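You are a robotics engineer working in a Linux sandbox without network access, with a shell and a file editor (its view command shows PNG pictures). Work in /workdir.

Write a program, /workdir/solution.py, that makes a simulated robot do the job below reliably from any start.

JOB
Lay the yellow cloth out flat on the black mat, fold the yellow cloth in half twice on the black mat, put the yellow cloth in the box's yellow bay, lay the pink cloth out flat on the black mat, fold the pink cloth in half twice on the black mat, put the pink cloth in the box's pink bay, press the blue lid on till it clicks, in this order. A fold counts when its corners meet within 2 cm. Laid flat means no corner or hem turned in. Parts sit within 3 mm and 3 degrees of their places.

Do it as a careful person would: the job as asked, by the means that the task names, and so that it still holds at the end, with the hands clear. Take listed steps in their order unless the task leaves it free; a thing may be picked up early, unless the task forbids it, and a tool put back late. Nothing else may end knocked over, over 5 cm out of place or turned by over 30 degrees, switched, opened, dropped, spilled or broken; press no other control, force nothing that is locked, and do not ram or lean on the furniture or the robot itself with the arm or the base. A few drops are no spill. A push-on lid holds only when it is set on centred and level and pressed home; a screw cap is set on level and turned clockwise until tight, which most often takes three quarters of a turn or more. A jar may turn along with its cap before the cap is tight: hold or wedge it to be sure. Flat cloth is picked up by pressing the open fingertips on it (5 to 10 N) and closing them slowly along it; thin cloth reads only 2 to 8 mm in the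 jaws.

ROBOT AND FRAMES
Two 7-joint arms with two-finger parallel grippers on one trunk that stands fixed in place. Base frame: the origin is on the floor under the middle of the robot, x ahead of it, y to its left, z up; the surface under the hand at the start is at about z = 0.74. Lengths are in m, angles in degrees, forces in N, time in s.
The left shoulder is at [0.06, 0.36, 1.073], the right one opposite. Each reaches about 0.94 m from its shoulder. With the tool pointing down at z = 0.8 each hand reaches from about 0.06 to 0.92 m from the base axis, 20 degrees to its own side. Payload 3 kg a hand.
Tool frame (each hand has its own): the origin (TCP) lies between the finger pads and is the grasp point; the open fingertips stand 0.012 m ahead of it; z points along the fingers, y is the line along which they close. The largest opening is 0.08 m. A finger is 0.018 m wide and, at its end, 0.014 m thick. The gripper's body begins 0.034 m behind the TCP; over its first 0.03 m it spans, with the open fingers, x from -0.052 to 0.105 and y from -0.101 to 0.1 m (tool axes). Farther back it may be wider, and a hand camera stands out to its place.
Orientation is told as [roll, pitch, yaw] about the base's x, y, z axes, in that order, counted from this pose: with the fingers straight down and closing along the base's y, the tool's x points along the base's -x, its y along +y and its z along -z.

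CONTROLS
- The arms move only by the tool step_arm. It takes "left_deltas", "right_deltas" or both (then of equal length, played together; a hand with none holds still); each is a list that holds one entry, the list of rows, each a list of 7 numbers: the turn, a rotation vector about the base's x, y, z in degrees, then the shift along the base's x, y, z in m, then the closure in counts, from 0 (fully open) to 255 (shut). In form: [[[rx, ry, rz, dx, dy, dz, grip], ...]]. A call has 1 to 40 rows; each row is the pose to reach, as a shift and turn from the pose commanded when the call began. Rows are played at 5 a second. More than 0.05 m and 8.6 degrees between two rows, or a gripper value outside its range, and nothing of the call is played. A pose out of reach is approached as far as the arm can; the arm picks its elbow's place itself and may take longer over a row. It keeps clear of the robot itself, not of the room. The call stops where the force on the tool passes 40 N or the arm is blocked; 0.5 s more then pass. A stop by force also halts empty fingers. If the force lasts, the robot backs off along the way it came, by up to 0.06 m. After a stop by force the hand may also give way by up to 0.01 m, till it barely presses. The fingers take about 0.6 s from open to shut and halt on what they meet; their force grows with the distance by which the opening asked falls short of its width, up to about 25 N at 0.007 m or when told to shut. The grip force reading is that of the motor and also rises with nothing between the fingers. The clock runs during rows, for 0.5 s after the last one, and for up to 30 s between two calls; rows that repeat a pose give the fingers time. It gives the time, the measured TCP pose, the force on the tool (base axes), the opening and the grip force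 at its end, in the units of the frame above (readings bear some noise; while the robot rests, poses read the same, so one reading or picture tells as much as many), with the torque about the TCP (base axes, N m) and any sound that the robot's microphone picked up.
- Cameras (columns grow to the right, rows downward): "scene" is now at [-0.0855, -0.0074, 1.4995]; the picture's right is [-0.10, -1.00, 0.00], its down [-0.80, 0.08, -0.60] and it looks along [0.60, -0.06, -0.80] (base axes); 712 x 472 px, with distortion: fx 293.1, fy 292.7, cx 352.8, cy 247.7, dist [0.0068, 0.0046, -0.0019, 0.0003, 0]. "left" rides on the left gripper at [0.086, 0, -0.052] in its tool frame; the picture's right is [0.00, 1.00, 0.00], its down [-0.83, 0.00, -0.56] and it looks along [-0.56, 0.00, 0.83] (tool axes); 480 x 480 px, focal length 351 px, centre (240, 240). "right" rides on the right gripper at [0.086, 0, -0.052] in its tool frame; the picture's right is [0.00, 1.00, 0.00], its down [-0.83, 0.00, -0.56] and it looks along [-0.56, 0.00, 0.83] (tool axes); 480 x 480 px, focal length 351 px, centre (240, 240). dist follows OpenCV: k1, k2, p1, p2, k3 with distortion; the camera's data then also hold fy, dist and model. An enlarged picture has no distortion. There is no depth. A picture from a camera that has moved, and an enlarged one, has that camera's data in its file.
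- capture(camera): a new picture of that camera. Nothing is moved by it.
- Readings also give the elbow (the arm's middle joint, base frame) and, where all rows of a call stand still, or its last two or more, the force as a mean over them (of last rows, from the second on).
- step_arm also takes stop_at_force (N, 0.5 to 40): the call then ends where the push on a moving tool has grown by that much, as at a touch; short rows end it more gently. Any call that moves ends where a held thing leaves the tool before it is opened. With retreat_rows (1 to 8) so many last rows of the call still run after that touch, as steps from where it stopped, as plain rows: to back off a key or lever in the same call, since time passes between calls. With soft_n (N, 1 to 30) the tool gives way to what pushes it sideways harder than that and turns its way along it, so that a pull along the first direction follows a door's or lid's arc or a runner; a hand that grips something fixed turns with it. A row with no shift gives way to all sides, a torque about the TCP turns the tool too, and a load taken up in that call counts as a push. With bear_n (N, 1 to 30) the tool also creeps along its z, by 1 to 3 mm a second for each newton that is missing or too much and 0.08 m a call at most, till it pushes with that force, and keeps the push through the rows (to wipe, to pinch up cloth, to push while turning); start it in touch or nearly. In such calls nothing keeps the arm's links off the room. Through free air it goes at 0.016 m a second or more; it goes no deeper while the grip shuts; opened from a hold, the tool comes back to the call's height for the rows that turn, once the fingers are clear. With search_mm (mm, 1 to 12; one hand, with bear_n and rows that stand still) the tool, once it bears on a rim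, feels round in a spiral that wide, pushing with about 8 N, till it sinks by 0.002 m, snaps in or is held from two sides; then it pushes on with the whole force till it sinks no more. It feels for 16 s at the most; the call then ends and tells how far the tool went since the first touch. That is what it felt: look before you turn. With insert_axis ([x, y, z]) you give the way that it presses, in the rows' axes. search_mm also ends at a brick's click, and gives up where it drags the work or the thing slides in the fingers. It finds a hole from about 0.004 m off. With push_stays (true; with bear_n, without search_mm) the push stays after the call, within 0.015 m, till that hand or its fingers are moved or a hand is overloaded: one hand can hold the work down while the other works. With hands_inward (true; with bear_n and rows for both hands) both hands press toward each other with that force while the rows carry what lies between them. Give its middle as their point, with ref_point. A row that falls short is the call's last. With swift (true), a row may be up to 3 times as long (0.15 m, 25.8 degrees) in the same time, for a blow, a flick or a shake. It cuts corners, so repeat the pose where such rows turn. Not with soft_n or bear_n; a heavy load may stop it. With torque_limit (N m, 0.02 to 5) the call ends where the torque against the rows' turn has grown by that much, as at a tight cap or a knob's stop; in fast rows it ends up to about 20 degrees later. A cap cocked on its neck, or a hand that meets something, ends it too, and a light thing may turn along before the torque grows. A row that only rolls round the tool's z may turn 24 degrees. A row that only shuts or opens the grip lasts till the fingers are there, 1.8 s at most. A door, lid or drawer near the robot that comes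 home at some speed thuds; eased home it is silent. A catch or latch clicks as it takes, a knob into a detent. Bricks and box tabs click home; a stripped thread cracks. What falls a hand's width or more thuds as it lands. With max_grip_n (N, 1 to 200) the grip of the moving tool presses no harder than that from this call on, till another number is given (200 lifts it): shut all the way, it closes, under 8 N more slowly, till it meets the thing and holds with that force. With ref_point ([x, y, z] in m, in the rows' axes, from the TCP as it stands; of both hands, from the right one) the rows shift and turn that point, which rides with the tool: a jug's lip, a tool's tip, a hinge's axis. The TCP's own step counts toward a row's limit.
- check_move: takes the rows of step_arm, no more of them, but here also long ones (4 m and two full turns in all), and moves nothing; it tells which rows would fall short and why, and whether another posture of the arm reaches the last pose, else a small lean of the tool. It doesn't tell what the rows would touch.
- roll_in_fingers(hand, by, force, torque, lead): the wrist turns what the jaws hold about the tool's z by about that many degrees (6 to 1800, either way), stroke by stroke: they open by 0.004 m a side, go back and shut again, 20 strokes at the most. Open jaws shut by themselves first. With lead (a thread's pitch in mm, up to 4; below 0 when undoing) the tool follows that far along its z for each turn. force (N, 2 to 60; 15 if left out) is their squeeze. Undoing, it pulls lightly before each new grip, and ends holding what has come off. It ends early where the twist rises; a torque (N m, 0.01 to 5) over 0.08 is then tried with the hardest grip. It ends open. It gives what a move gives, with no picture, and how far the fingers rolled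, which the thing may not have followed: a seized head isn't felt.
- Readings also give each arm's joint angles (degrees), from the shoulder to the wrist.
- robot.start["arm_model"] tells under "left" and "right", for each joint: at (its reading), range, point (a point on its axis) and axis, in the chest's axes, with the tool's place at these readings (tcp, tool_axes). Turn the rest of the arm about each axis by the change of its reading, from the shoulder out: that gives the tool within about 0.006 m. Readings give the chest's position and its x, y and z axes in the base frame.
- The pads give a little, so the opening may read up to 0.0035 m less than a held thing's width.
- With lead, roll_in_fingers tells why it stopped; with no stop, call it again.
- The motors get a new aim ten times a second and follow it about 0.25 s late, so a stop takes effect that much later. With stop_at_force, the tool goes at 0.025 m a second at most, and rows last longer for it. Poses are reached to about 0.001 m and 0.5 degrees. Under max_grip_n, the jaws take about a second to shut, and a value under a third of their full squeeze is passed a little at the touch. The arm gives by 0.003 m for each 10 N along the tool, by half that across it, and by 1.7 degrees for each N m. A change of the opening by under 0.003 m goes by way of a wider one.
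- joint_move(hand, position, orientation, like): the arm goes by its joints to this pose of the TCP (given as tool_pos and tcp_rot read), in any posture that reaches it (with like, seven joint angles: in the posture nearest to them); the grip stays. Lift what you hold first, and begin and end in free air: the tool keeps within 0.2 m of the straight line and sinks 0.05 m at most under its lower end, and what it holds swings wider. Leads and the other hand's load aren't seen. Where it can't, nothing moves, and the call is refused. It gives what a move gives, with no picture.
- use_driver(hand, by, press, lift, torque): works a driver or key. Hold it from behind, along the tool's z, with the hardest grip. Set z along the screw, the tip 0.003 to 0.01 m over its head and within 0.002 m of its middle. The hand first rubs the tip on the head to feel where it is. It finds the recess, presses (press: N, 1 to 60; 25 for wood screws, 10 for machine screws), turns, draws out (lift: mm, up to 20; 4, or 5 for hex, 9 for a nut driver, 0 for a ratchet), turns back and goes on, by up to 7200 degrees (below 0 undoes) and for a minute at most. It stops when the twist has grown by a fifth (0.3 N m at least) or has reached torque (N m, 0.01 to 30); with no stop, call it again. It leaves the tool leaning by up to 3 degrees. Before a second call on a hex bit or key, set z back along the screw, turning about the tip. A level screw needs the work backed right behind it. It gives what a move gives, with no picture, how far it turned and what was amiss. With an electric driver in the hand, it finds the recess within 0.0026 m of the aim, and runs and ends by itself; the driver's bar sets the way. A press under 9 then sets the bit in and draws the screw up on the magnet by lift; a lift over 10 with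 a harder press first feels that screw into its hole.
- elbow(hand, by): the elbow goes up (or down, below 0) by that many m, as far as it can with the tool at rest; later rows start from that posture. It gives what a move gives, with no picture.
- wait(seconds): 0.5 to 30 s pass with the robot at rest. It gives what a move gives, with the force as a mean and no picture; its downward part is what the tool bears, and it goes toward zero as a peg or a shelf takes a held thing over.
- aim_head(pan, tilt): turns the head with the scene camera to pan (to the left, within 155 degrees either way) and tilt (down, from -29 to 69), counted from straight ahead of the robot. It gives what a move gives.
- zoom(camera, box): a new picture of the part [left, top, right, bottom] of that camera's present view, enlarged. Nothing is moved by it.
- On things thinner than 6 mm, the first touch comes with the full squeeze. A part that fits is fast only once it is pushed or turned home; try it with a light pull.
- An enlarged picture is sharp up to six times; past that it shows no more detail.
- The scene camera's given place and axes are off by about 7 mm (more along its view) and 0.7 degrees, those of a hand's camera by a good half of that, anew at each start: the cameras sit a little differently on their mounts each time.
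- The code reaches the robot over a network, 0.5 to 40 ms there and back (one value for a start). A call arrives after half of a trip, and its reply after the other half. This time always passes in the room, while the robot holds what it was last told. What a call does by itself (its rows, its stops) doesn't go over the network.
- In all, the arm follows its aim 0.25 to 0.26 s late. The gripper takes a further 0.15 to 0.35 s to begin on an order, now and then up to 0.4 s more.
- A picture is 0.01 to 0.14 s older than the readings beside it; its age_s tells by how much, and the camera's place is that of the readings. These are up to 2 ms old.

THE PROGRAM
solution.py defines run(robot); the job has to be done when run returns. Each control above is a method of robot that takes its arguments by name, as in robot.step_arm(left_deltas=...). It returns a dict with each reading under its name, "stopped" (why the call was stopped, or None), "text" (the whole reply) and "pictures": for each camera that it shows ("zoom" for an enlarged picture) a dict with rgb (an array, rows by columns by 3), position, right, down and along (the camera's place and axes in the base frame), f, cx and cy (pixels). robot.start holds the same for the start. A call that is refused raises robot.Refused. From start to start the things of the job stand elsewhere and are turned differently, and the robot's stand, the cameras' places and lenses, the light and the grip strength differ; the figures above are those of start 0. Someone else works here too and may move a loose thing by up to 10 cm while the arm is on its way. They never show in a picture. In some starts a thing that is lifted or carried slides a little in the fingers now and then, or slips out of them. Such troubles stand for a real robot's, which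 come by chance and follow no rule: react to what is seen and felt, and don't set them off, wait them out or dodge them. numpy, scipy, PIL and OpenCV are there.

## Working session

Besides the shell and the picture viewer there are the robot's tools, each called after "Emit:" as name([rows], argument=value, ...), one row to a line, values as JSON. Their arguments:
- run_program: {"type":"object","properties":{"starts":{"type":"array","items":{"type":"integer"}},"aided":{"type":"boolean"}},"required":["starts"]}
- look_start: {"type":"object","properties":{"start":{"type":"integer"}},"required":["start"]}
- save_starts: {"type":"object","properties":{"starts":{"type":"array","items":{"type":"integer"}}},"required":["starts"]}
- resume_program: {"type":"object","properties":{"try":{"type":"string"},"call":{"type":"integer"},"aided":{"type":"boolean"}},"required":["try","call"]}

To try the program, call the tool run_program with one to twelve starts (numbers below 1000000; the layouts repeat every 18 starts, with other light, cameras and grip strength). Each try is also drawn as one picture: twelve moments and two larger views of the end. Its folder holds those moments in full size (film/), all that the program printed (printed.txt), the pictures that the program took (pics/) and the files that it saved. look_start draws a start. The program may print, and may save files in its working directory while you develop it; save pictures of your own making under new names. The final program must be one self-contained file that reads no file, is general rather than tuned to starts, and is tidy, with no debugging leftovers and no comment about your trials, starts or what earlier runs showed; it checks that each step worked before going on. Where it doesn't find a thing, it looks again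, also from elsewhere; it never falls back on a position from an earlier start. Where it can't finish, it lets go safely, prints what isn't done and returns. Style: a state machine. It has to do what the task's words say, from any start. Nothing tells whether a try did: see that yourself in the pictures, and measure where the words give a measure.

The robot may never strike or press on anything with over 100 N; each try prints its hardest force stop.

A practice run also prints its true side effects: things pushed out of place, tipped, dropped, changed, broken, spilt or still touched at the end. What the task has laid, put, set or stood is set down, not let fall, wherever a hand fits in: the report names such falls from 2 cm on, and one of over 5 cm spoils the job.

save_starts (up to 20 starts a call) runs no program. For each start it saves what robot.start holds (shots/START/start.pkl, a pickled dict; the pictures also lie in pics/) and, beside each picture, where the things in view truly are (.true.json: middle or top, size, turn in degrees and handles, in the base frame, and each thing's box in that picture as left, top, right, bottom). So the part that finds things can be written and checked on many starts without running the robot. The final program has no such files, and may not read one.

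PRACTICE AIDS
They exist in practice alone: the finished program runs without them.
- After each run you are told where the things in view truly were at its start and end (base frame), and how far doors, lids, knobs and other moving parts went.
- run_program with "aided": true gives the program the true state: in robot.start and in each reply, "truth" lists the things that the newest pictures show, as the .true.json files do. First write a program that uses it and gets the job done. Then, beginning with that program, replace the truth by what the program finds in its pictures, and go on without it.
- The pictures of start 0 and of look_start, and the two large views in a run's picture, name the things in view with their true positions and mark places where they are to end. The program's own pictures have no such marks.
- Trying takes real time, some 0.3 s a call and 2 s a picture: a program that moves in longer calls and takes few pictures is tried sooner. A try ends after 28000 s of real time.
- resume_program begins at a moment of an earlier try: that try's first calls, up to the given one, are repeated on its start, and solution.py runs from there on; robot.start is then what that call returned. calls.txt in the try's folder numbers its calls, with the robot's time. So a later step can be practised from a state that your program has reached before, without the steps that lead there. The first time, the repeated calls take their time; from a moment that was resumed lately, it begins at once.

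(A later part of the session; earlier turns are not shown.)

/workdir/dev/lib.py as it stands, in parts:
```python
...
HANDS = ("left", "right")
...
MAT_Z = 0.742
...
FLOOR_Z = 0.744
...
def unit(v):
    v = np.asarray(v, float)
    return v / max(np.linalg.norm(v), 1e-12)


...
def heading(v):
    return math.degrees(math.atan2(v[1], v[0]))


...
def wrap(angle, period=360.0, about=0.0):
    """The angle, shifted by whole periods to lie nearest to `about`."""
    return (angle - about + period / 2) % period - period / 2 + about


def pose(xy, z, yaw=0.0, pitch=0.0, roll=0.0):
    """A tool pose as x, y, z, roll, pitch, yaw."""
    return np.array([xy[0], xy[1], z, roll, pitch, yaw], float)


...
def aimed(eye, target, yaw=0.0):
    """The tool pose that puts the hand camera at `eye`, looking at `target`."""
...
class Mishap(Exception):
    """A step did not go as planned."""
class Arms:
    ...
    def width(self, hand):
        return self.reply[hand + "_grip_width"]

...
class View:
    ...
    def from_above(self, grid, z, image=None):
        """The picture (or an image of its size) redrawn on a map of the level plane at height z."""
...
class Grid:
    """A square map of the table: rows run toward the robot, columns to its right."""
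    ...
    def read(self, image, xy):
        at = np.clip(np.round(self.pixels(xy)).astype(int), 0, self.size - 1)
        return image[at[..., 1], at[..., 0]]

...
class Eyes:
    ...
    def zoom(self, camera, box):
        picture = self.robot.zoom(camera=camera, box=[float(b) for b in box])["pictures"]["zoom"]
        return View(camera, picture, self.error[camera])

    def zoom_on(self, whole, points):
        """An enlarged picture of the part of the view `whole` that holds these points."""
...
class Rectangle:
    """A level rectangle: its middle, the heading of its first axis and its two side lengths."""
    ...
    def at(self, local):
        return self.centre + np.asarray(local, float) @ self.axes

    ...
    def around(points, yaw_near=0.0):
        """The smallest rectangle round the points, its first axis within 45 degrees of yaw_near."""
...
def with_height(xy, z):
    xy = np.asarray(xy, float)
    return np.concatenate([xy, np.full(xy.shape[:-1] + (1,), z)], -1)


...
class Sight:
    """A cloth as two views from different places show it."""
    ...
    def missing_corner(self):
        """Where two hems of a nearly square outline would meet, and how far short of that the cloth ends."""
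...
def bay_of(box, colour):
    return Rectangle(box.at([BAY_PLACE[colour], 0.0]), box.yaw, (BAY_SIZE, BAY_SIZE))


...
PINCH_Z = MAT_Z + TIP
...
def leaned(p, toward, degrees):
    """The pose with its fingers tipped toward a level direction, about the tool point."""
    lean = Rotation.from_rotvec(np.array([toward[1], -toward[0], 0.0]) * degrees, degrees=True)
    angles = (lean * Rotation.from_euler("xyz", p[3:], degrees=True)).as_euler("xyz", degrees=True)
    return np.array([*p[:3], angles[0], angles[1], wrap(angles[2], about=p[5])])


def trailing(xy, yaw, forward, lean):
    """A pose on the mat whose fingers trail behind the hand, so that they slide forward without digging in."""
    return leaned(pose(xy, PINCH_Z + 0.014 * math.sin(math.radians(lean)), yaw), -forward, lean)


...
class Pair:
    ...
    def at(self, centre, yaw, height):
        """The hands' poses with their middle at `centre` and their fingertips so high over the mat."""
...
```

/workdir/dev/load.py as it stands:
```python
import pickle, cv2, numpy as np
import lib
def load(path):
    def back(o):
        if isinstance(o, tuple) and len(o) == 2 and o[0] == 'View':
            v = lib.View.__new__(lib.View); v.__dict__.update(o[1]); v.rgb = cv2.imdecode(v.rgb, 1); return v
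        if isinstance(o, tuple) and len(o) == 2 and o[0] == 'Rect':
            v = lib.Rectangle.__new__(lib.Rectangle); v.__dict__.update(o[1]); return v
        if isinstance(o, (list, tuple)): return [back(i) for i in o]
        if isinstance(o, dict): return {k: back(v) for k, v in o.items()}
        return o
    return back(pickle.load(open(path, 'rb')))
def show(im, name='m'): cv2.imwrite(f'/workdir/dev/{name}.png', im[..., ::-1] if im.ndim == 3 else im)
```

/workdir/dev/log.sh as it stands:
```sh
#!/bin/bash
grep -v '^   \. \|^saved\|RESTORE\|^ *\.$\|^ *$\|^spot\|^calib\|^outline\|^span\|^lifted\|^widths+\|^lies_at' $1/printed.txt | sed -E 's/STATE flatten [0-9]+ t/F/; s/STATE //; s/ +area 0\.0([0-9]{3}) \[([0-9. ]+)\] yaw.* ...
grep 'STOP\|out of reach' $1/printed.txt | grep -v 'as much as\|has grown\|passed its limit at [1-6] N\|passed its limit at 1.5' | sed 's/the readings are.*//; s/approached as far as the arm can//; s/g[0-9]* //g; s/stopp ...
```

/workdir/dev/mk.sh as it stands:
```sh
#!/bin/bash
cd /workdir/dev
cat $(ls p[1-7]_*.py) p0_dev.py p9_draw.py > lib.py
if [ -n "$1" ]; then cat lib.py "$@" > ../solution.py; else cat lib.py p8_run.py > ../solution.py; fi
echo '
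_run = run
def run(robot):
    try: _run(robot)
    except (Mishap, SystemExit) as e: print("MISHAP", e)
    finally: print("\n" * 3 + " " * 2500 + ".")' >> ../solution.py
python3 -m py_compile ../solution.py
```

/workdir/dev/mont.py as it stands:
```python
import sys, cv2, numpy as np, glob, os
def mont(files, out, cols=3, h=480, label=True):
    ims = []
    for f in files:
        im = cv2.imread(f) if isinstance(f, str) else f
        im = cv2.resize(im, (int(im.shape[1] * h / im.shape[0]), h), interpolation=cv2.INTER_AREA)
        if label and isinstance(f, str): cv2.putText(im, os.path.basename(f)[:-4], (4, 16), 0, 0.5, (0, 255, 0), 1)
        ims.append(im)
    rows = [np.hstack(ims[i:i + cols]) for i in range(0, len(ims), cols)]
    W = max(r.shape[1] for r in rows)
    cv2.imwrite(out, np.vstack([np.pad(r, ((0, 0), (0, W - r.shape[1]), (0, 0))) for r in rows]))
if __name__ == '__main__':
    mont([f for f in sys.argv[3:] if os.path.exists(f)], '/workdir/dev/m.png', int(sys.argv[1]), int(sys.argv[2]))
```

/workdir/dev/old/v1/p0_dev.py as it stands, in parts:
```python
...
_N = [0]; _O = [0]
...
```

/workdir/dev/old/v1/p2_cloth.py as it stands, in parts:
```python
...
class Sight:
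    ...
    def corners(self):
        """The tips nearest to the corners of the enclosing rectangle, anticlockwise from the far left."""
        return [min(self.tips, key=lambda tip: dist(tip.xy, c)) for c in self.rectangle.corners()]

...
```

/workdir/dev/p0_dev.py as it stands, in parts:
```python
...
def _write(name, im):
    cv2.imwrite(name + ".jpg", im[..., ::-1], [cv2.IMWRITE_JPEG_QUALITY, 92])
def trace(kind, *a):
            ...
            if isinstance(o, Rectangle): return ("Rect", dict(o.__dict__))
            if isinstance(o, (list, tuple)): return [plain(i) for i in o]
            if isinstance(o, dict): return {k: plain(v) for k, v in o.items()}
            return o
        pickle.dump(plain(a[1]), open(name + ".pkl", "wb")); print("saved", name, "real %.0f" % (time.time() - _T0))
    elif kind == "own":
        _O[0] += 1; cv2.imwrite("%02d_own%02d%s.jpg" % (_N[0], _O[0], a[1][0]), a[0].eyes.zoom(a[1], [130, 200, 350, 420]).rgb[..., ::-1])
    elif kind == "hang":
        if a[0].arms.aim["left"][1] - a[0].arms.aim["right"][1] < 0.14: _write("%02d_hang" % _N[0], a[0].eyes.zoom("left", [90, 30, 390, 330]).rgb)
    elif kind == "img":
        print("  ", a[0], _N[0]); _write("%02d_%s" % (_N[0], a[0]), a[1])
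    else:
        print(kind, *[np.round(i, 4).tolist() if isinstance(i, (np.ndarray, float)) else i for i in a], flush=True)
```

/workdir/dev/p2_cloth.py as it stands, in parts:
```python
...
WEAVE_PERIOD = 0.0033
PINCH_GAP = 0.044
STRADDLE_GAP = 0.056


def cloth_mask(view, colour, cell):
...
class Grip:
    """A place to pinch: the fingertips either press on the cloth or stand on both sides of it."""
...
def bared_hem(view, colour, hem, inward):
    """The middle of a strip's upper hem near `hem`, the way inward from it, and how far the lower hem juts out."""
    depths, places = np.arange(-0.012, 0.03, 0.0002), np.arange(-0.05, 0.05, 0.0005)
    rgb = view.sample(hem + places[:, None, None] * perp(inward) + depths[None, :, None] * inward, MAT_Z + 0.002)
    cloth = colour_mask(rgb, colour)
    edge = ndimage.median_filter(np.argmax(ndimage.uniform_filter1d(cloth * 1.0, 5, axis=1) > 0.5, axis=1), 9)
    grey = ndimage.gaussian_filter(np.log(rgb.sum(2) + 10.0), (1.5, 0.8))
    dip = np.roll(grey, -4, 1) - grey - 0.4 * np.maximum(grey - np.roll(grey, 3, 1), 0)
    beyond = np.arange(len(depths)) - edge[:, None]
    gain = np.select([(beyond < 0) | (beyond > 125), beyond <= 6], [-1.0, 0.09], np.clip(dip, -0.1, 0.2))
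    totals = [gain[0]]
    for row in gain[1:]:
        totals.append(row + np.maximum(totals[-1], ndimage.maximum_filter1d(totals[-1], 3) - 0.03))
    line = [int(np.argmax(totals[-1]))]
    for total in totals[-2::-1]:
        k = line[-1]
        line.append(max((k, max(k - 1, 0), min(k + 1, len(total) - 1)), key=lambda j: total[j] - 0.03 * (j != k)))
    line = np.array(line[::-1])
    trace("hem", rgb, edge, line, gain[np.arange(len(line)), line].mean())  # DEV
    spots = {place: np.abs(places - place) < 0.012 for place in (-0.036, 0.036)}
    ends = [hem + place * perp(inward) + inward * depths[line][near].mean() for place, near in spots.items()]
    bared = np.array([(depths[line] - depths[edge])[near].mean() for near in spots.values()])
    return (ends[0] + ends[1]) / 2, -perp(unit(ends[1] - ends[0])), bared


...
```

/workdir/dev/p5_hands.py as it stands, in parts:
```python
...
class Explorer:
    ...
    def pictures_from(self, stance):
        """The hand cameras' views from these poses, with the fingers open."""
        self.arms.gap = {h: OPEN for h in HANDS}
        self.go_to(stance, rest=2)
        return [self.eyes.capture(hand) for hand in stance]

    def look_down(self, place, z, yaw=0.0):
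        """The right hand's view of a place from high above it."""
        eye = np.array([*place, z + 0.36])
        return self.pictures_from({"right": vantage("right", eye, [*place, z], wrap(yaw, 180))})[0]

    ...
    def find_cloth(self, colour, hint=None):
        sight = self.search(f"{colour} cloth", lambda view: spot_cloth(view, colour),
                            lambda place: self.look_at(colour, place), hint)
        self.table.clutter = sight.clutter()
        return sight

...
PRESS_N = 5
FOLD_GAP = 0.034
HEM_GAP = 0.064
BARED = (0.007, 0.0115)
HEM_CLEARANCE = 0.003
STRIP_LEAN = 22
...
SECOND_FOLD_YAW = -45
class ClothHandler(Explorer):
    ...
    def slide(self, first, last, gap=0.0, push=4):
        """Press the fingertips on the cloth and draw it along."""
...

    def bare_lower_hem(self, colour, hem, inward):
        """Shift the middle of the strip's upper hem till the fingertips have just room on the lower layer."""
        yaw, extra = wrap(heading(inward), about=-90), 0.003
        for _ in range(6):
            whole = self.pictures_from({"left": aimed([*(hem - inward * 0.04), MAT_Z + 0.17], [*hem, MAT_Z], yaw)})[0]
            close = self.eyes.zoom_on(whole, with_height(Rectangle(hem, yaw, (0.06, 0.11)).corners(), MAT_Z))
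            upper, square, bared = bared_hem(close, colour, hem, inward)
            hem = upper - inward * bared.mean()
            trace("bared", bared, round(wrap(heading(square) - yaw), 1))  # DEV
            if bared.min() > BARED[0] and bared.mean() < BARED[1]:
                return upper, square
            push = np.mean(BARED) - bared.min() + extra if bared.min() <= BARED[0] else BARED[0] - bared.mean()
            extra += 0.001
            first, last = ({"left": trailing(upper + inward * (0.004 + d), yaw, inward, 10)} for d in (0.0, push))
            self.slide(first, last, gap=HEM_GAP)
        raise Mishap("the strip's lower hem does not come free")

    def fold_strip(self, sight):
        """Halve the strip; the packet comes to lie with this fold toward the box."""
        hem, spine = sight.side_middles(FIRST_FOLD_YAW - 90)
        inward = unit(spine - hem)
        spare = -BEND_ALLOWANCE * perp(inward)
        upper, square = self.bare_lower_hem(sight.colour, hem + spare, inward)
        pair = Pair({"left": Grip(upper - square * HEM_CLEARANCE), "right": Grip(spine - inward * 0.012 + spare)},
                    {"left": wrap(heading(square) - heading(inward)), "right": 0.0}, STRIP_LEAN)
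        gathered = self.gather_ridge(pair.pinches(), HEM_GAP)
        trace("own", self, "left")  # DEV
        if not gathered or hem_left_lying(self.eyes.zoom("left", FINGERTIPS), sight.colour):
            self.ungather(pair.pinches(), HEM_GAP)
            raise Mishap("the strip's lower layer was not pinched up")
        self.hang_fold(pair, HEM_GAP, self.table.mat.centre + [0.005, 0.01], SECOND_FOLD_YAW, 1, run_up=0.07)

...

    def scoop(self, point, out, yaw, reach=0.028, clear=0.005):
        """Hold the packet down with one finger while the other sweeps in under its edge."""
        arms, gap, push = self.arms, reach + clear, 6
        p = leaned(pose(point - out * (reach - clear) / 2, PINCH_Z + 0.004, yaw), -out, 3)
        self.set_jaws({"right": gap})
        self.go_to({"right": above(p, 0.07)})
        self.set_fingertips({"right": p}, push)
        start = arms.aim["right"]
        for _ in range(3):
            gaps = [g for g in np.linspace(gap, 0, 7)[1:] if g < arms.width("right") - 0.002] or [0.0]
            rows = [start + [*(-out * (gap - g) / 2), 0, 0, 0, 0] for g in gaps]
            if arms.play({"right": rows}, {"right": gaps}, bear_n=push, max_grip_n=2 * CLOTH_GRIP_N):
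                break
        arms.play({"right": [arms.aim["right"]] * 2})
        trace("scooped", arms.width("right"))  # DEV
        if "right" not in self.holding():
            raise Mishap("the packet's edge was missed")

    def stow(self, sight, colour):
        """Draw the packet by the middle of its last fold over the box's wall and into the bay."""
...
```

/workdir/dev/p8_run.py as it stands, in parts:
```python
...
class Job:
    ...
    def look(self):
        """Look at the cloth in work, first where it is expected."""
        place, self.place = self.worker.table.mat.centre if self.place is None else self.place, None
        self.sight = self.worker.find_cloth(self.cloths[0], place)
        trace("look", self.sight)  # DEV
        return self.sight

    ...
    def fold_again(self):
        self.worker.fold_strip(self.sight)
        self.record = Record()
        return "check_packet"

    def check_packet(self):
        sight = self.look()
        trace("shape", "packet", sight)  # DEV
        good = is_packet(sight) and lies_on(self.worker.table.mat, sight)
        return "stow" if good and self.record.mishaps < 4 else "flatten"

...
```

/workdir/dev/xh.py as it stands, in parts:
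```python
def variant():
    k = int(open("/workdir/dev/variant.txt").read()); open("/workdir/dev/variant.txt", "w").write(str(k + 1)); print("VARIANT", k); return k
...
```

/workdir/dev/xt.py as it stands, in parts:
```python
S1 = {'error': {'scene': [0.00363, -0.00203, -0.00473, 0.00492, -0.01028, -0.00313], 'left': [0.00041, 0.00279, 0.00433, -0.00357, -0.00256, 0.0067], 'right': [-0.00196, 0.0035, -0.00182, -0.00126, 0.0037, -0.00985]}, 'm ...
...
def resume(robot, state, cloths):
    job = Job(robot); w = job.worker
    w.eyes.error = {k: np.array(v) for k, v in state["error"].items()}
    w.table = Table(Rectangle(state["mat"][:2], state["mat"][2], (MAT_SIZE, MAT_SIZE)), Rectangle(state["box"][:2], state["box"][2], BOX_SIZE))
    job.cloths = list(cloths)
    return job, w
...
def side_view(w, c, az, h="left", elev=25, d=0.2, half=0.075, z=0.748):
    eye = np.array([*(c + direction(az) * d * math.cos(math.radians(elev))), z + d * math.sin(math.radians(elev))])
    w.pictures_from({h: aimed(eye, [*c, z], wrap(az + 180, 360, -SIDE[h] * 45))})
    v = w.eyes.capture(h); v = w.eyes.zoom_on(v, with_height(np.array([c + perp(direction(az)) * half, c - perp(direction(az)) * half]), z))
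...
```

View /workdir/dev/m.png

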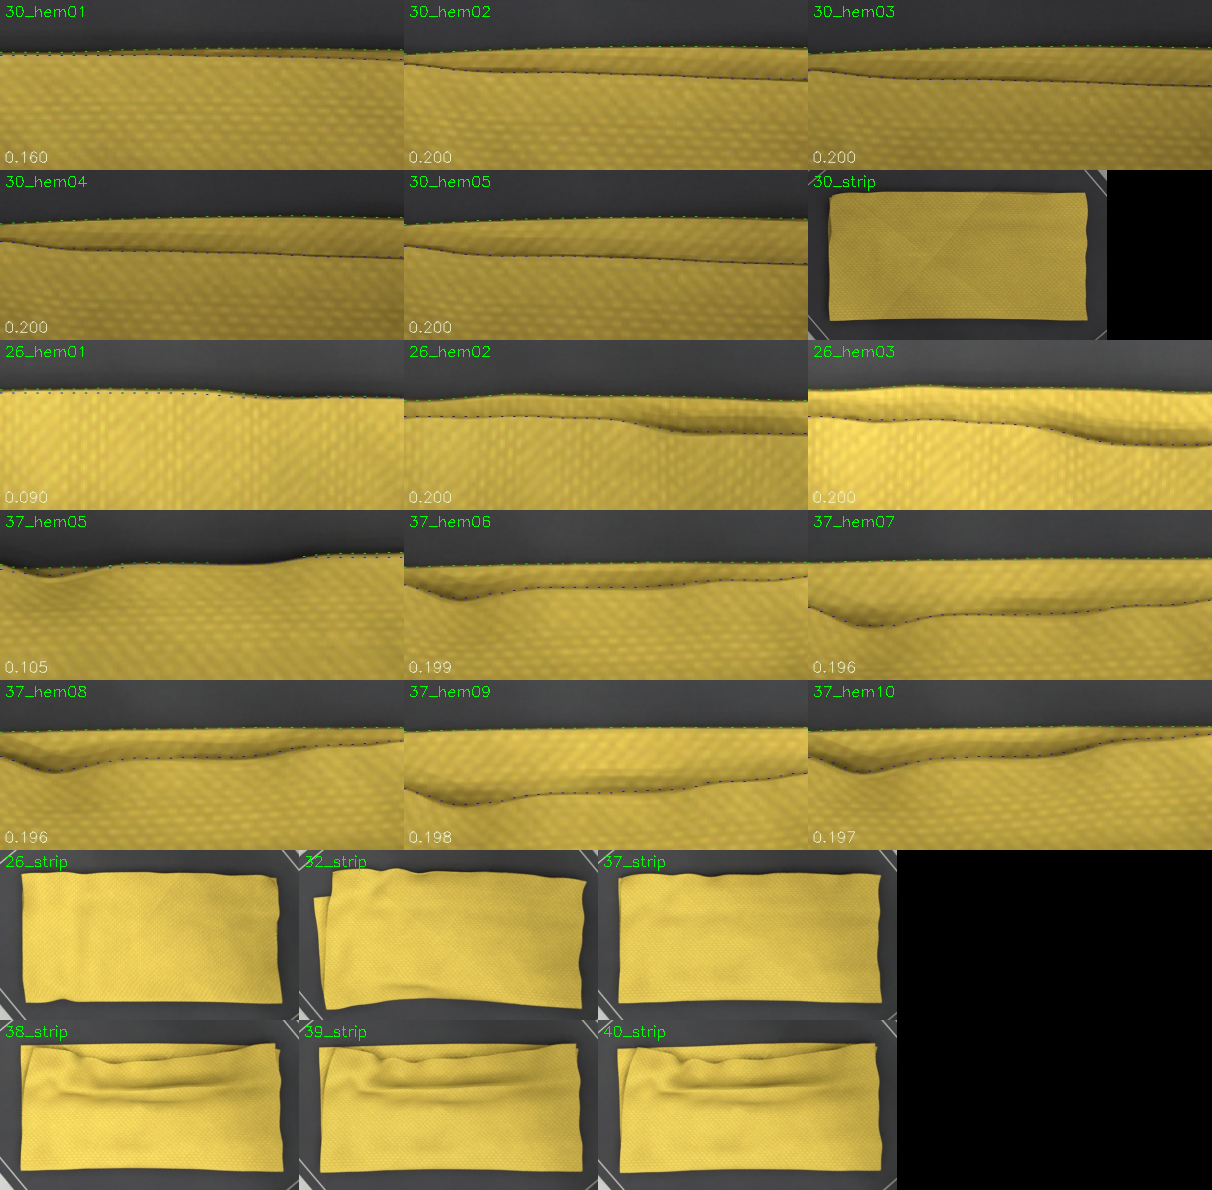

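```bash
cd /workdir/dev; python3 - <<'E'
import re
s=open('p5_hands.py').read()
a=s.index('    def bare_lower_hem'); b=s.index('    def fold_strip')
s=s[:a]+'''    def bare_lower_hem(self, colour, hem, inward):
        """Shift the middle of the strip's upper hem till both fingertips have room on the lower layer."""
        yaw = wrap(heading(inward), about=-90)
        for spring in (0.003, 0.003, 0.004, 0.005, 0.006):
            whole = self.pictures_from({"left": aimed([*(hem - inward * 0.04), MAT_Z + 0.17], [*hem, MAT_Z], yaw)})[0]
            close = self.eyes.zoom_on(whole, with_height(Rectangle(hem, yaw, (0.06, 0.11)).corners(), MAT_Z))
            upper, square, bared = bared_hem(close, colour, hem, inward)
            hem = upper - inward * bared.mean()
            trace("bared", bared, round(wrap(heading(square) - yaw), 1))  # DEV
            if bared.min() > LEAST_BARED:
                return upper, square
            pushes = np.maximum(LEAST_BARED + 0.002 + spring - bared, 0.0)
            turn = math.degrees((pushes[0] - pushes[1]) / (2 * HEM_FINGER))
            first, last = ({"left": trailing(upper + square * (0.004 + push), wrap(heading(square), about=-90) + turned,
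                                             inward, 10)} for push, turned in ((0.0, 0.0), (pushes.mean(), turn)))
            self.slide(first, last, gap=HEM_GAP)
        raise Mishap("the strip's lower hem does not come free")

'''+s[b:]
s=s.replace('BARED = (0.007, 0.0115)\n','LEAST_BARED = 0.0068\nSPINE_INSET = 0.012\n')
s=s.replace('Grip(spine - inward * 0.012 + spare)','Grip(spine - inward * SPINE_INSET + spare)')
s=s.replace('''        trace("own", self, "left")  # DEV
''','''        trace("own", self, "left"); trace("own", self, "right")  # DEV
''')
open('p5_hands.py','w').write(s)
s=open('p2_cloth.py').read()
s=s.replace('for place in (-0.036, 0.036)}','for place in (-HEM_FINGER, HEM_FINGER)}').replace('STRADDLE_GAP = 0.056\n','STRADDLE_GAP = 0.056\nHEM_FINGER = 0.036\n')
open('p2_cloth.py','w').write(s)
s=open('p0_dev.py').read()
s=s.replace('''_write("%02d_hang" % _N[0], a[0].eyes.zoom("left", [90, 30, 390, 330]).rgb)''','''[_write("%02d_hang%s" % (_N[0], h[0]), a[0].eyes.zoom(h, [60, 30, 420, 390]).rgb) for h in HANDS]''')
open('p0_dev.py','w').write(s)
E
cat > e43.py <<'E'
def run(robot):
    global SPINE_INSET
    job, w = resume(robot, S1, ["pink"]); k = variant()
    SPINE_INSET = (0.004, -0.001, 0.008)[k]
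    job.look(); print(job.fold_again()); print(job.check_packet())
    r = Rectangle.around(job.sight.edge, SECOND_FOLD_YAW)
    side_view(w, r.at([-0.04, 0.06]), 75, half=0.05)
E
echo 0 > variant.txt; ./mk.sh p8_run.py xt.py xh.py e43.py
```

```text
(no output)
```

Emit:
resume_program(try="056_start1", call=254)

```text
start 1: the program ran to its end; ended at 353 s after 59 calls; force stops 0; side effects: none; picture: runs/076_start1/film.png
truly, at the start (base frame, m): yellow cloth middle [0.449, 0.402, 0.761]; black mat top [0.545, 0.07, 0.742], turned -90.0 degrees; box's yellow bay top [0.467, -0.205, 0.744], turned -90.0 degrees; pink cloth middle [0.72, 0.404, 0.755]; box's pink bay top [0.642, -0.205, 0.744], turned -90.0 degrees; blue lid middle [0.555, -0.412, 0.757], turned -93.0 degrees; grey wipe box middle [0.555, -0.205, 0.76], turned -90.0 degrees; folded work t-shirt middle [0.575, 0.728, 0.769], turned -89.0 degrees; folded work t-shirt middle [0.571, 0.718, 0.749], turned -91.0 degrees
truly, at the end (base frame, m): yellow cloth middle [0.449, 0.402, 0.761]; black mat top [0.545, 0.07, 0.742], turned -90.0 degrees; box's yellow bay top [0.467, -0.205, 0.744], turned -90.0 degrees; pink cloth middle [0.517, 0.073, 0.75]; box's pink bay top [0.642, -0.205, 0.744], turned -90.0 degrees; blue lid middle [0.555, -0.412, 0.757], turned -93.0 degrees; ring nut middle [0.49, -0.625, 0.744], turned -90.0 degrees; yellow knob middle [0.565, -0.615, 0.749], turned -160.0 degrees; thumb nut middle [0.425, -0.66, 0.746], turned -90.0 degrees; ring nut middle [0.49, -0.672, 0.744], turned -90.0 degrees; blue knob middle [0.565, -0.667, 0.749], turned -110.0 degrees; thumb nut middle [0.425, -0.72, 0.746], turned -90.0 degrees; ring nut middle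 [0.49, -0.719, 0.744], turned -90.0 degrees; red knob middle [0.565, -0.719, 0.749], turned -50.0 degrees; grey wipe box middle [0.555, -0.205, 0.76], turned -90.0 degrees; ring nut middle [0.49, -0.766, 0.744], turned -90.0 degrees
                                                                                                                                                                                                                                                                                                                                                                                                                                                                                                                                                                                                                                                                                                                                                                                                                                                                                                                                                                                                                                                                                                                                                                                                                                                                                                                                                                                                                                                                                                                                                                                                                                                                                                                                                                                                                                                                                                                                                                                                                                                                                                                                                                                                                                                      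                                                                                                                                                                                                                                                                                                                                            .
```

Emit:
resume_program(try="056_start1", call=254)

```text
start 1: the program ran to its end; ended at 349 s after 59 calls; force stops 0; side effects: none; picture: runs/077_start1/film.png
truly, at the start (base frame, m): yellow cloth middle [0.449, 0.402, 0.761]; black mat top [0.545, 0.07, 0.742], turned -90.0 degrees; box's yellow bay top [0.467, -0.205, 0.744], turned -90.0 degrees; pink cloth middle [0.72, 0.404, 0.755]; box's pink bay top [0.642, -0.205, 0.744], turned -90.0 degrees; blue lid middle [0.555, -0.412, 0.757], turned -93.0 degrees; grey wipe box middle [0.555, -0.205, 0.76], turned -90.0 degrees; folded work t-shirt middle [0.575, 0.728, 0.769], turned -89.0 degrees; folded work t-shirt middle [0.571, 0.718, 0.749], turned -91.0 degrees
truly, at the end (base frame, m): yellow cloth middle [0.449, 0.402, 0.761]; black mat top [0.545, 0.07, 0.742], turned -90.0 degrees; box's yellow bay top [0.467, -0.205, 0.744], turned -90.0 degrees; pink cloth middle [0.554, 0.084, 0.748]; box's pink bay top [0.642, -0.205, 0.744], turned -90.0 degrees; blue lid middle [0.555, -0.412, 0.757], turned -93.0 degrees; ring nut middle [0.49, -0.625, 0.744], turned -90.0 degrees; yellow knob middle [0.565, -0.615, 0.749], turned -160.0 degrees; thumb nut middle [0.425, -0.66, 0.746], turned -90.0 degrees; ring nut middle [0.49, -0.672, 0.744], turned -90.0 degrees; blue knob middle [0.565, -0.667, 0.749], turned -110.0 degrees; thumb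 nut middle [0.425, -0.72, 0.746], turned -90.0 degrees; ring nut middle [0.49, -0.719, 0.744], turned -90.0 degrees; red knob middle [0.565, -0.719, 0.749], turned -50.0 degrees; grey wipe box middle [0.555, -0.205, 0.76], turned -90.0 degrees; ring nut middle [0.49, -0.766, 0.744], turned -90.0 degrees
                                                                                                                                                                                                                                                                                                                                                                                                                                                                                                                                                                                                                                                                                                                                                                                                                                                                                                                                                                                                                                                                                                                                                                                                                                                                                                                                                                                                                                                                                                                                                                                                                                                                                                                                                                                                                                                                                                                                                                                                                                                                                                                                                                              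                                                                                                                                                                                                                                                                                                                                                                                                                    .
```

```bash
cd /workdir/dev; for d in $(ls -d ../runs/* | tail -2); do ./log.sh $d; done; rm -f m.png; python3 mont.py 7 270 $(for d in $(ls -d ../runs/* | tail -2); do ls -tr $d/*.jpg | grep -v _hem; done)
```

```text
VARIANT 0;a319;bared [04, 06] 0.2;bared [56, 61] 0.8;bared [76, 77] 1.1;w [107, 31];cusp 708;check_packet;a199;flatten;

VARIANT 1;a319;bared [03, 08] 0.2;bared [42, 5] 0.7;bared [78, 79] 1.3;w [48, 36];cusp 583;check_packet;a169;stow;
```

View /workdir/dev/m.png

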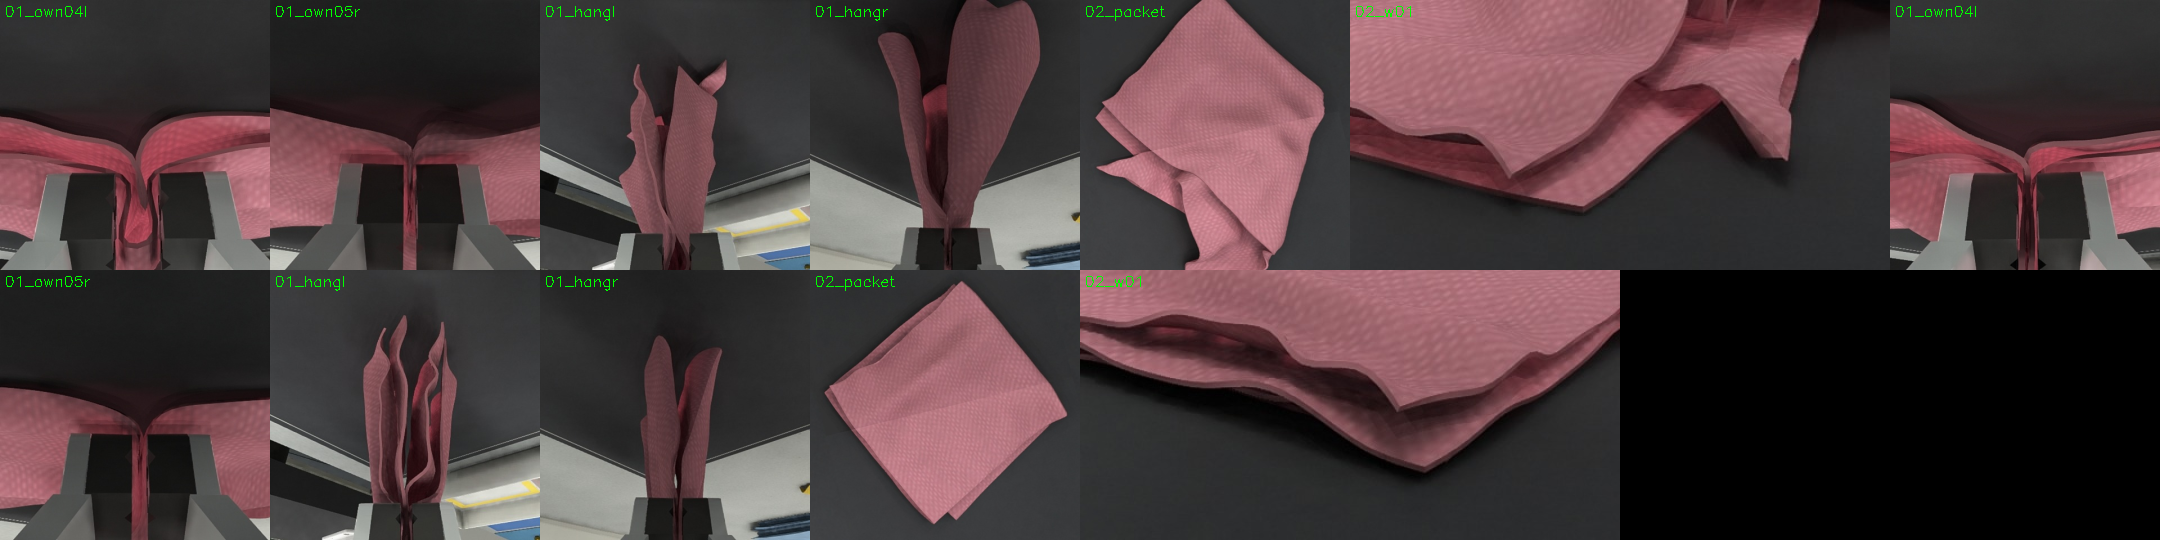

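```bash
cd /workdir/runs; grep -h "^widths\|^lifted" 07[3-7]*/printed.txt | tr -d '[],' | sed 's/0\.0\?0\?//g' | awk '/^widths /{if(s)print s; s=""; w=$0} /^widths\+/{s=w" > "$2" "$3} END{print s}' | sed 's/widths //' | tr '\n' ';'; echo; grep -B3 -A6 "^widths " 076*/printed.txt | cut -c1-210
```

```text
47 98 > 47 32;101 > 37 ;65 4 > 5 4;127 99 > 64 43;72 43 > 62 43;112 > 72 ;9 114 > 81 103;107 > 43 ;127 116 > 94 52;34 112 > 34 99;3 98 > 29 85;101 31 > 87 31;24 9 > 24 28;103 112 > 95 106;113 122 > 103 51;75 > 19 ;152 107 > 27 ;76 8 > 33 22;84 7 > 33 28;105 28 > 92 28;11 114 > 105 106;49 96 > 49 29;141 > 67 ;25 64 > 25 44;24 99 > 24 36;63 > 41 ;107 31 > 99 31;;
   . t=325.3 r68 L [0.571, 0.121, 0.761] [0, -22, -128] F[0, 0, 0] w0.0634 g0 R [0.498, 0.032, 0.762] [0, -22, 50] F[0, -1, 1] w0.0638 g0  
   . t=326.4 r73 L [0.572, 0.12, 0.758] [0, -22, -128] F[0, 3, 6] w0.0632 g0 R [0.499, 0.034, 0.758] [0, -22, 50] F[-3, -1, 6] w0.0638 g0 {'bear_n': 5} 
   . t=331.9 r98 L [0.571, 0.119, 0.758] [0, -22, -128] F[1, -1, 4] w0.0107 g9 R [0.501, 0.034, 0.758] [0, -22, 50] F[-2, -3, 12] w0.0031 g15 {'bear_n': 5, 'max_grip_n': 9.0} 
widths [0.0107, 0.0031]
   . t=333.4 r105 L [0.571, 0.12, 0.758] [0, -22, -128] F[-1, -1, 3] w0.0099 g16 R [0.5, 0.034, 0.758] [0, -22, 50] F[-4, -5, 17] w0.0031 g15 {'bear_n': 2, 'max_grip_n': 18} 
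widths+ [0.0099, 0.0031]
   . t=334.5 r110 L [0.571, 0.121, 0.77] [0, -22, -128] F[-1, 0, 0] w0.0095 g17 R [0.5, 0.034, 0.77] [0, -22, 50] F[1, 1, 1] w0.0031 g15  
lifted [0.0095, 0.0031]
cusp 0.0708
   . t=335.9 r118 L [0.571, 0.12, 0.883] [0, -22, -128] F[-2, -4, -1] w0.0095 g17 R [0.499, 0.031, 0.884] [0, -22, 50] F[3, 4, 0] w0.0031 g15  
```

```bash
cd /workdir/dev; python3 - <<'E'
s=open('p5_hands.py').read()
s=s.replace('SPINE_INSET = 0.012','SPINE_INSET = -0.001\nSCOOP_REACH = 0.028\nSCOOP_LEAN = 10').replace('FOLD_GAP = 0.034','FOLD_GAP = 0.037').replace('HEM_GAP = 0.064','HEM_GAP = 0.0608')
s=s.replace('def scoop(self, point, out, yaw, reach=0.028, clear=0.005):','def scoop(self, point, out, yaw):')
s=s.replace('''        arms, gap, push = self.arms, reach + clear, 6
        p = leaned(pose(point - out * (reach - clear) / 2, PINCH_Z + 0.004, yaw), -out, 3)''','''        arms, gap, push = self.arms, SCOOP_REACH + 0.007, 6
        p = leaned(pose(point + out * (0.009 - gap / 2), PINCH_Z + 0.005, yaw), -out, SCOOP_LEAN)''')
s=s.replace('''        trace("scooped", arms.width("right"))  # DEV
''','''        trace("scooped", arms.width("right")); trace("own", self, "right")  # DEV
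''')
open('p5_hands.py','w').write(s)
s=open('p2_cloth.py').read()
s=s.replace('PINCH_GAP = 0.044','PINCH_GAP = 0.038')
open('p2_cloth.py','w').write(s)
E
cat > e44.py <<'E'
def run(robot):
    global SCOOP_REACH, SCOOP_LEAN
    job, w = resume(robot, S1, ["yellow"]); k = variant()
    SCOOP_REACH, SCOOP_LEAN = ((0.028, 10), (0.042, 8), (0.028, 13))[k]
    s = w.find_cloth("pink", w.table.mat.centre); trace("shape", "packet", s)
    w.stow(s, "yellow"); bay = bay_of(w.table.box, "yellow")
    trace("inbay", w, w.look_down(bay.centre, FLOOR_Z, bay.yaw), bay)
E
echo 0 > variant.txt; ./mk.sh p8_run.py xt.py xh.py e44.py; sed -i 's/" " \* 2500/" " * 1500/' mk.sh
```

```text
(no output)
```

Emit:
resume_program(try="051_start1", call=317)

```text
start 1: the program ran to its end; ended at 379 s after 17 calls; force stops 3, the hardest at 40 N; side effects: none; picture: runs/078_start1/film.png
truly, at the start (base frame, m): yellow cloth middle [0.449, 0.402, 0.761]; black mat top [0.545, 0.07, 0.742], turned -90.0 degrees; box's yellow bay top [0.467, -0.205, 0.744], turned -90.0 degrees; pink cloth middle [0.72, 0.404, 0.755]; box's pink bay top [0.642, -0.205, 0.744], turned -90.0 degrees; blue lid middle [0.555, -0.412, 0.757], turned -93.0 degrees; grey wipe box middle [0.555, -0.205, 0.76], turned -90.0 degrees; folded work t-shirt middle [0.575, 0.728, 0.769], turned -89.0 degrees; folded work t-shirt middle [0.571, 0.718, 0.749], turned -91.0 degrees
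truly, at the end (base frame, m): yellow cloth middle [0.449, 0.402, 0.761]; black mat top [0.545, 0.07, 0.742], turned -90.0 degrees; box's yellow bay top [0.467, -0.205, 0.744], turned -90.0 degrees; pink cloth middle [0.469, -0.213, 0.751]; box's pink bay top [0.642, -0.205, 0.744], turned -90.0 degrees; blue lid middle [0.555, -0.412, 0.757], turned -93.0 degrees; grey wipe box middle [0.555, -0.205, 0.76], turned -90.0 degrees; folded work t-shirt middle [0.575, 0.728, 0.769], turned -89.0 degrees; folded work t-shirt middle [0.571, 0.718, 0.749], turned -91.0 degrees
                                                                                                                                                                                                                                                                                                                                                                                                                                                                                                                                                                                                                                                                                                                                                                                                                                                                                                                                                                                                                                                                                                                                                                                                                                                                                                                                                                                                                                                                                                                                                                                                                                                                                                                                                                                                                                                                                           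                                                                                                                                                                                                                                                                                                                                                                                                                                                                                                                                                                                                                                                                                                       .
```

Emit:
resume_program(try="051_start1", call=317)

```text
start 1: the program ran to its end; ended at 380 s after 17 calls; force stops 0; side effects: none; picture: runs/079_start1/film.png
truly, at the start (base frame, m): yellow cloth middle [0.449, 0.402, 0.761]; black mat top [0.545, 0.07, 0.742], turned -90.0 degrees; box's yellow bay top [0.467, -0.205, 0.744], turned -90.0 degrees; pink cloth middle [0.72, 0.404, 0.755]; box's pink bay top [0.642, -0.205, 0.744], turned -90.0 degrees; blue lid middle [0.555, -0.412, 0.757], turned -93.0 degrees; grey wipe box middle [0.555, -0.205, 0.76], turned -90.0 degrees; folded work t-shirt middle [0.575, 0.728, 0.769], turned -89.0 degrees; folded work t-shirt middle [0.571, 0.718, 0.749], turned -91.0 degrees
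truly, at the end (base frame, m): yellow cloth middle [0.449, 0.402, 0.761]; black mat top [0.545, 0.07, 0.742], turned -90.0 degrees; box's yellow bay top [0.467, -0.205, 0.744], turned -90.0 degrees; pink cloth middle [0.471, -0.232, 0.751]; box's pink bay top [0.642, -0.205, 0.744], turned -90.0 degrees; blue lid middle [0.555, -0.412, 0.757], turned -93.0 degrees; grey wipe box middle [0.555, -0.205, 0.76], turned -90.0 degrees; folded work t-shirt middle [0.575, 0.728, 0.769], turned -89.0 degrees; folded work t-shirt middle [0.571, 0.718, 0.749], turned -91.0 degrees
                                                                                                                                                                                                                                                                                                                                                                                                                                                                                                                                                                                                                                                                                                                                                                                                                                                                                                                                                                                                                                                                                                                                                                                                                                                                                                                                                                                                                                                                                                                                                                                                                                                                                                                                                                                                                                                                                           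                                                                                                                                                                                                                                                                                                                                                                                                                                                                                                                                                                                                                                                                                                       .
```

```bash
cd /workdir/dev; for d in $(ls -d ../runs/* | tail -2); do ./log.sh $d; grep -B5 "^scooped" $d/printed.txt | sed 's/.*R \[/R [/' | cut -c1-100; done; rm -f m.png; python3 mont.py 3 400 $(for d in $(ls -d ../runs/* | tail -2); do ls -tr $d/*.jpg | grep -v _hem; done)
```

```text
VARIANT 0;scooped 28;

R [0.592, 0.024, 0.83] [10, 0, 42] F[1, 0, -1] w0.0355 g0 {'swift': True} 
R [0.592, 0.023, 0.764] [10, 0, 42] F[0, 0, -1] w0.0355 g0  
R [0.592, 0.024, 0.76] [10, 0, 42] F[-1, 0, 6] w0.0355 g0 {'bear_n': 6} 
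R [0.58, 0.037, 0.758] [10, 0, 42] F[2, -3, 3] w0.0168 g2 {'bear_n': 6, 'max_grip_n': 18} 
R [0.58, 0.037, 0.758] [10, 0, 42] F[0, -2, 3] w0.0028 g41  
scooped 0.0028
VARIANT 1;scooped 76;

R [0.587, 0.028, 0.828] [8, 0, 42] F[1, 0, -1] w0.0488 g0 {'swift': True} 
R [0.588, 0.028, 0.764] [8, 0, 42] F[0, 0, 0] w0.0488 g0  
R [0.587, 0.029, 0.76] [8, 0, 42] F[-2, -1, 5] w0.0484 g0 {'bear_n': 6} 
R [0.57, 0.048, 0.758] [8, 0, 42] F[0, -3, 4] w0.0223 g1 {'bear_n': 6, 'max_grip_n': 18} 
R [0.57, 0.047, 0.758] [8, 0, 42] F[-2, -1, 4] w0.0076 g25  
scooped 0.0076
```

View /workdir/dev/m.png

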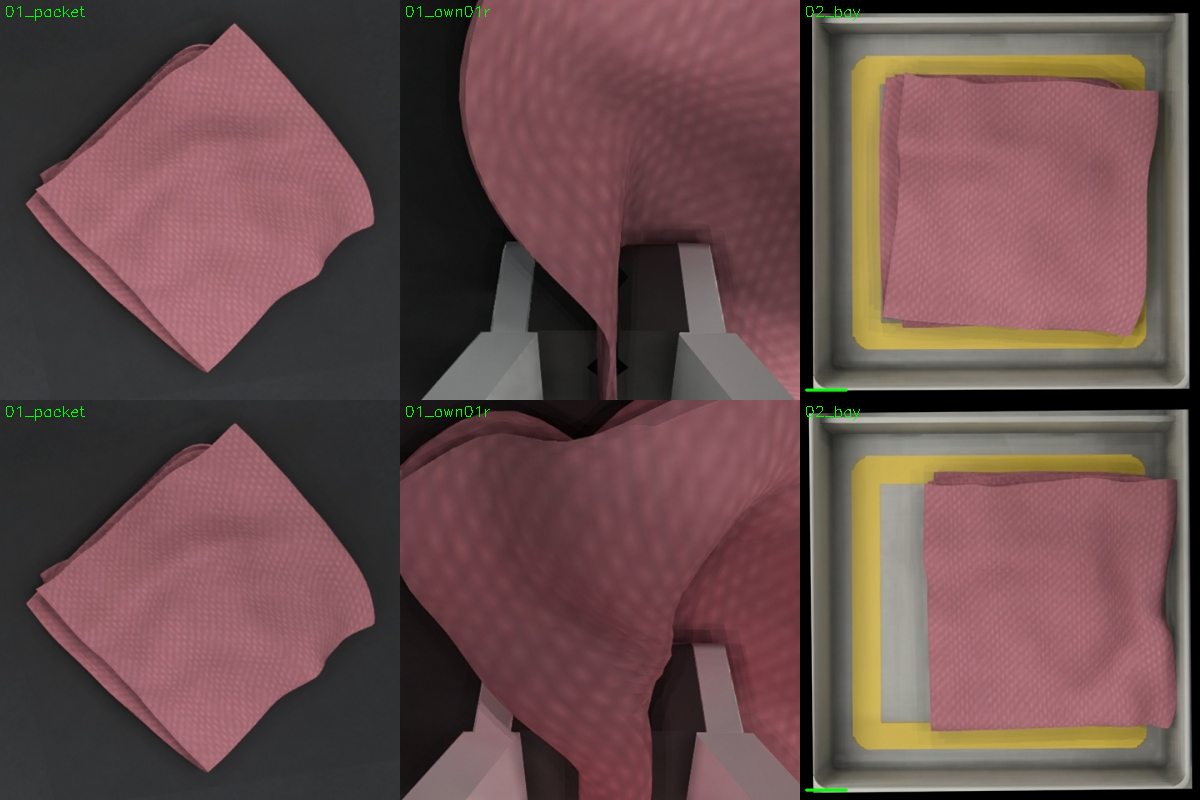

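```bash
cd /workdir/runs; grep -A8 "^scooped" 078*/printed.txt 079*/printed.txt | sed 's/.*t=\([0-9.]*\).*R \[/\1 R [/' | cut -c1-260; grep STOP 078*/printed.txt | sed 's/.*R \[/R [/' | cut -c1-300
```

```text
078_start1/printed.txt:scooped 0.0028
375.7 R [0.466, -0.258, 0.767] [0, 0, 0] F[0, 0, 0] w0.0033 g17  
376.8 R [0.466, -0.258, 0.767] [0, 0, 0] F[0, 0, 0] w0.0204 g0  
377.9 R [0.466, -0.258, 0.847] [0, 0, 0] F[0, 0, 0] w0.0204 g0  
379.4 R [0.51, -0.204, 1.009] [0, 34, 0] F[0, 1, 0] w0.0797 g0 {'swift': True} 
078_start1/printed.txt-saved 02_inbay real 829
078_start1/printed.txt-
078_start1/printed.txt-
078_start1/printed.txt-
--
079_start1/printed.txt:scooped 0.0076
376.8 R [0.466, -0.258, 0.768] [0, 0, 0] F[0, 1, 0] w0.0056 g18  
377.7 R [0.467, -0.258, 0.768] [0, 0, 0] F[0, 0, -1] w0.0201 g0  
378.8 R [0.467, -0.259, 0.848] [0, 0, 0] F[0, 0, 0] w0.0201 g0  
380.3 R [0.511, -0.205, 1.009] [0, 34, 0] F[1, 1, 0] w0.0801 g0 {'swift': True} 
079_start1/printed.txt-saved 02_inbay real 67
079_start1/printed.txt-
079_start1/printed.txt-
079_start1/printed.txt-
```

```bash
cd /workdir/dev; cat > t7.py <<'E'
from load import *; from lib import *; import sys, glob
from mont import mont
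ims=[]
for d,n in [a.split(":") for a in sys.argv[1:]]:
    f=glob.glob(f"../runs/{d}/{int(n):02d}_sight.pkl")[0]; o=load(f); s=Sight(o["views"],o["colour"])
    c,depth=s.missing_corner(); out=unit(c-s.centre)
    for v in s.views:
        im=v.from_above(Grid(c-out*0.035,0.045,0.00025),MAT_Z+0.003).copy(); cv2.putText(im,"%s:%s %.1f"%(d[-2:],n,depth*1000),(4,16),0,0.5,(0,255,0),1); ims.append(im[...,::-1])
mont(ims,"m.png",6,330)
E
rm -f m.png; ./log.sh ../runs/075_start18 60 4200; python3 t7.py 075_start22:9 075_start22:11 075_start22:23 075_start22:24 075_start22:42 075_start22:44 075_start18:24 075_start18:16 075_start18:19
```

```text
survey 1 t 0;begin_cloth 1 t 13;F 19; drag 2;w [101];F 47;a241; spread 3;w [65, 4];F 79;a192; spread 4;w [127, 99];F 109;a213; spread 5;w [72, 43];F 142;a184; drag 6;w [112];F 170;a183; spread 7;w [9, 114];F 204;a152; drag 8;w [107];F 234;a185; spread 9;w [127, 116];F 266;a168; drag 10;w [26];F 299;a256; spread 11;w [47, ];w [27];F 341;a317; spread 12;w [34, 112];F 376;a482; slide 13;F 392;a512; slide 14;F 407;a540; slide 15;F 425;a571; f? 127 [0.2541, 0.2361, 0.2115, 0.2391] 281 [0.73, 5, 0.9; spread 16;w [26, 28];F 457;a545; slide 17;F 475;a614; f? 106 [0.2365, 0.244, 0.2375, 0.2507] 128 [0.69, 0.8, 2,;ear [0.5684, 0.1403] 102; sweep 18;F 492;a614; f? 112 [0.241, 0.2475, 0.2373, 0.251] 73 [0.94, 0.72, 2, ;ear [0.301, -934] 76; sweep 19;F 508;a620; f? 108 [0.244, 0.2503, 0.2406, 0.2519] 23 [0.94, 0.8, 3, ; spread 20;w [3, 98];F 542;a501; slide 21;F 560;a504; spread 22;w [27, 27];F 589;a562; f? 123 [0.2552, 0.2143, 0.2505, 0.2087] 101 [, 0.94, 0.95; slide 23;F 605;a651; f? 129 [0.239, 0.255, 0.2548, 0.2516] 129 [0.95, 0.94, 0.;ear [0.5671, -0.1055] 111; sweep 24;F 622;a652; f? 44 [0.2488, 0.2557, 0.2547, 0.2504] 61 [0.95, 0.92, 0.; flat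 25;fold_once 1 t 624;w [24, 26];check_strip 1 t 649;a315;fold_again 1 t 653;bared [1, 03] -1.0;bared [47, 84] -3.2;bared [76, 134] -5.0;w [101, 31];cusp 0.1042;check_packet 1 t 700;a203;F 703; drag 27;w [];w [25];F 743;a249; spread 28;w [24, 9];F 775;a390; spread 29;w [32, 23];F 809;a552; f? 168 [0.2502, 0.207, 0.2521, 0.1995] 88 [8, 0.92, 0.89,; slide 30;F 827;a649; f? 45 [0.2487, 0.2501, 0.2564, 0.2509] 92 [0.91, 0.94, 0.; flat 31;fold_once 2 t 831;w [24, 27];check_strip 2 t 858;a329;F 861; spread 32;w [28, 27];F 892;a529; slide 33;F 912;a652; f? 41 [0.2505, 0.2492, 0.2555, 0.252] 1 [0.94, 0.9, 0.92,; flat 34;fold_once 3 t 917;w [, 26];fold_once: the cloth's middle was not pinched up;F 939;a609; f? 63 [0.2514, 0.2426, 0.2543, 0.2245] 87 [0.94, 0.94, 0.; slide 35;F 954;a647; f? 59 [0.2514, 0.2534, 0.256, 0.2525] 86 [0.95, 0.93, 0.9; flat 36;fold_once 4 t 956;w [29, 25];check_strip 3 t 980;a314;fold_again 2 t 984;bared [13, 09] 3.0;bared [71, 43] 2.9;bared [15, 115] 3.4;bared [89, 41] 4.4;bared [175, 128] 4.3;bared [91, 28] 5.6;fold_again: the strip's lower hem does not come free;check_strip 4 t 1040;a310;fold_again 3 t 1042;bared [189, 144] 2.3;bared [94, 39] 3.0;bared [138, 98] 2.0;bared [91, 38] 3.0;bared [168, 125] 2.2;bared [95, 48] 2.5;fold_again: the strip's lower hem does not come free;check_strip 5 t 1098;a310;fold_again 4 t 1101;bared [165, 129] 2.2;bared [91, 42] 3.1;bared [144, 124] 1.4;bared [9, 52] 2.9;bared [142, 121] 1.4;bared [74, 4] 2.6;fold_again: the strip's lower hem does not come free;check_strip 6 t 1157;a312;F 1160; spread 40;w [103, 112];F 1192;a361; spread 41;w [, 26];w [28];F 1232;a302; spread 42;w [113, 122];F 1264;a382; spread 43;w [34, 24];F 1298;a469; spread 44;w [31, 26];F 1330;MISHAP sim time cap;

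   . t=77.7 r159 L [0.323, 0.13, 0.765] [-16, 0, -90] F[0, 0, 2] w0.0358 R [0.323, -0.085, 0.764] [16, 0, 91] F[1, 0, 1] w0.0320  STOP: row 1 (right hand):  at 40 N (
   . t=140.8 r291 L [0.323, 0.134, 0.763] [-16, 0, -90] F[0, -2, 3] w0.0304 R [0.326, -0.093, 0.764] [16, 0, 90] F[-1, 0, 4] w0.0364  STOP: row 1 (left hand):  at 40 N (
   . t=264.5 r571 L [0.321, 0.118, 0.764] [-16, 2, -84] F[3, 2, 8] w0.0306 R [0.322, -0.075, 0.761] [8, 14, 32] F[0, 1, 0] w0.0363  STOP: row 1 (left hand):  at 41 N (
   . t=538.3 r1316 L [0.322, 0.142, 0.761] [-17, 0, -90] F[-1, 0, 5] w0.0029 R [0.324, -0.1, 0.761] [17, 0, 90] F[0, 1, 1] w0.0077  STOP: row 10 (left hand):  at 40 N (
```

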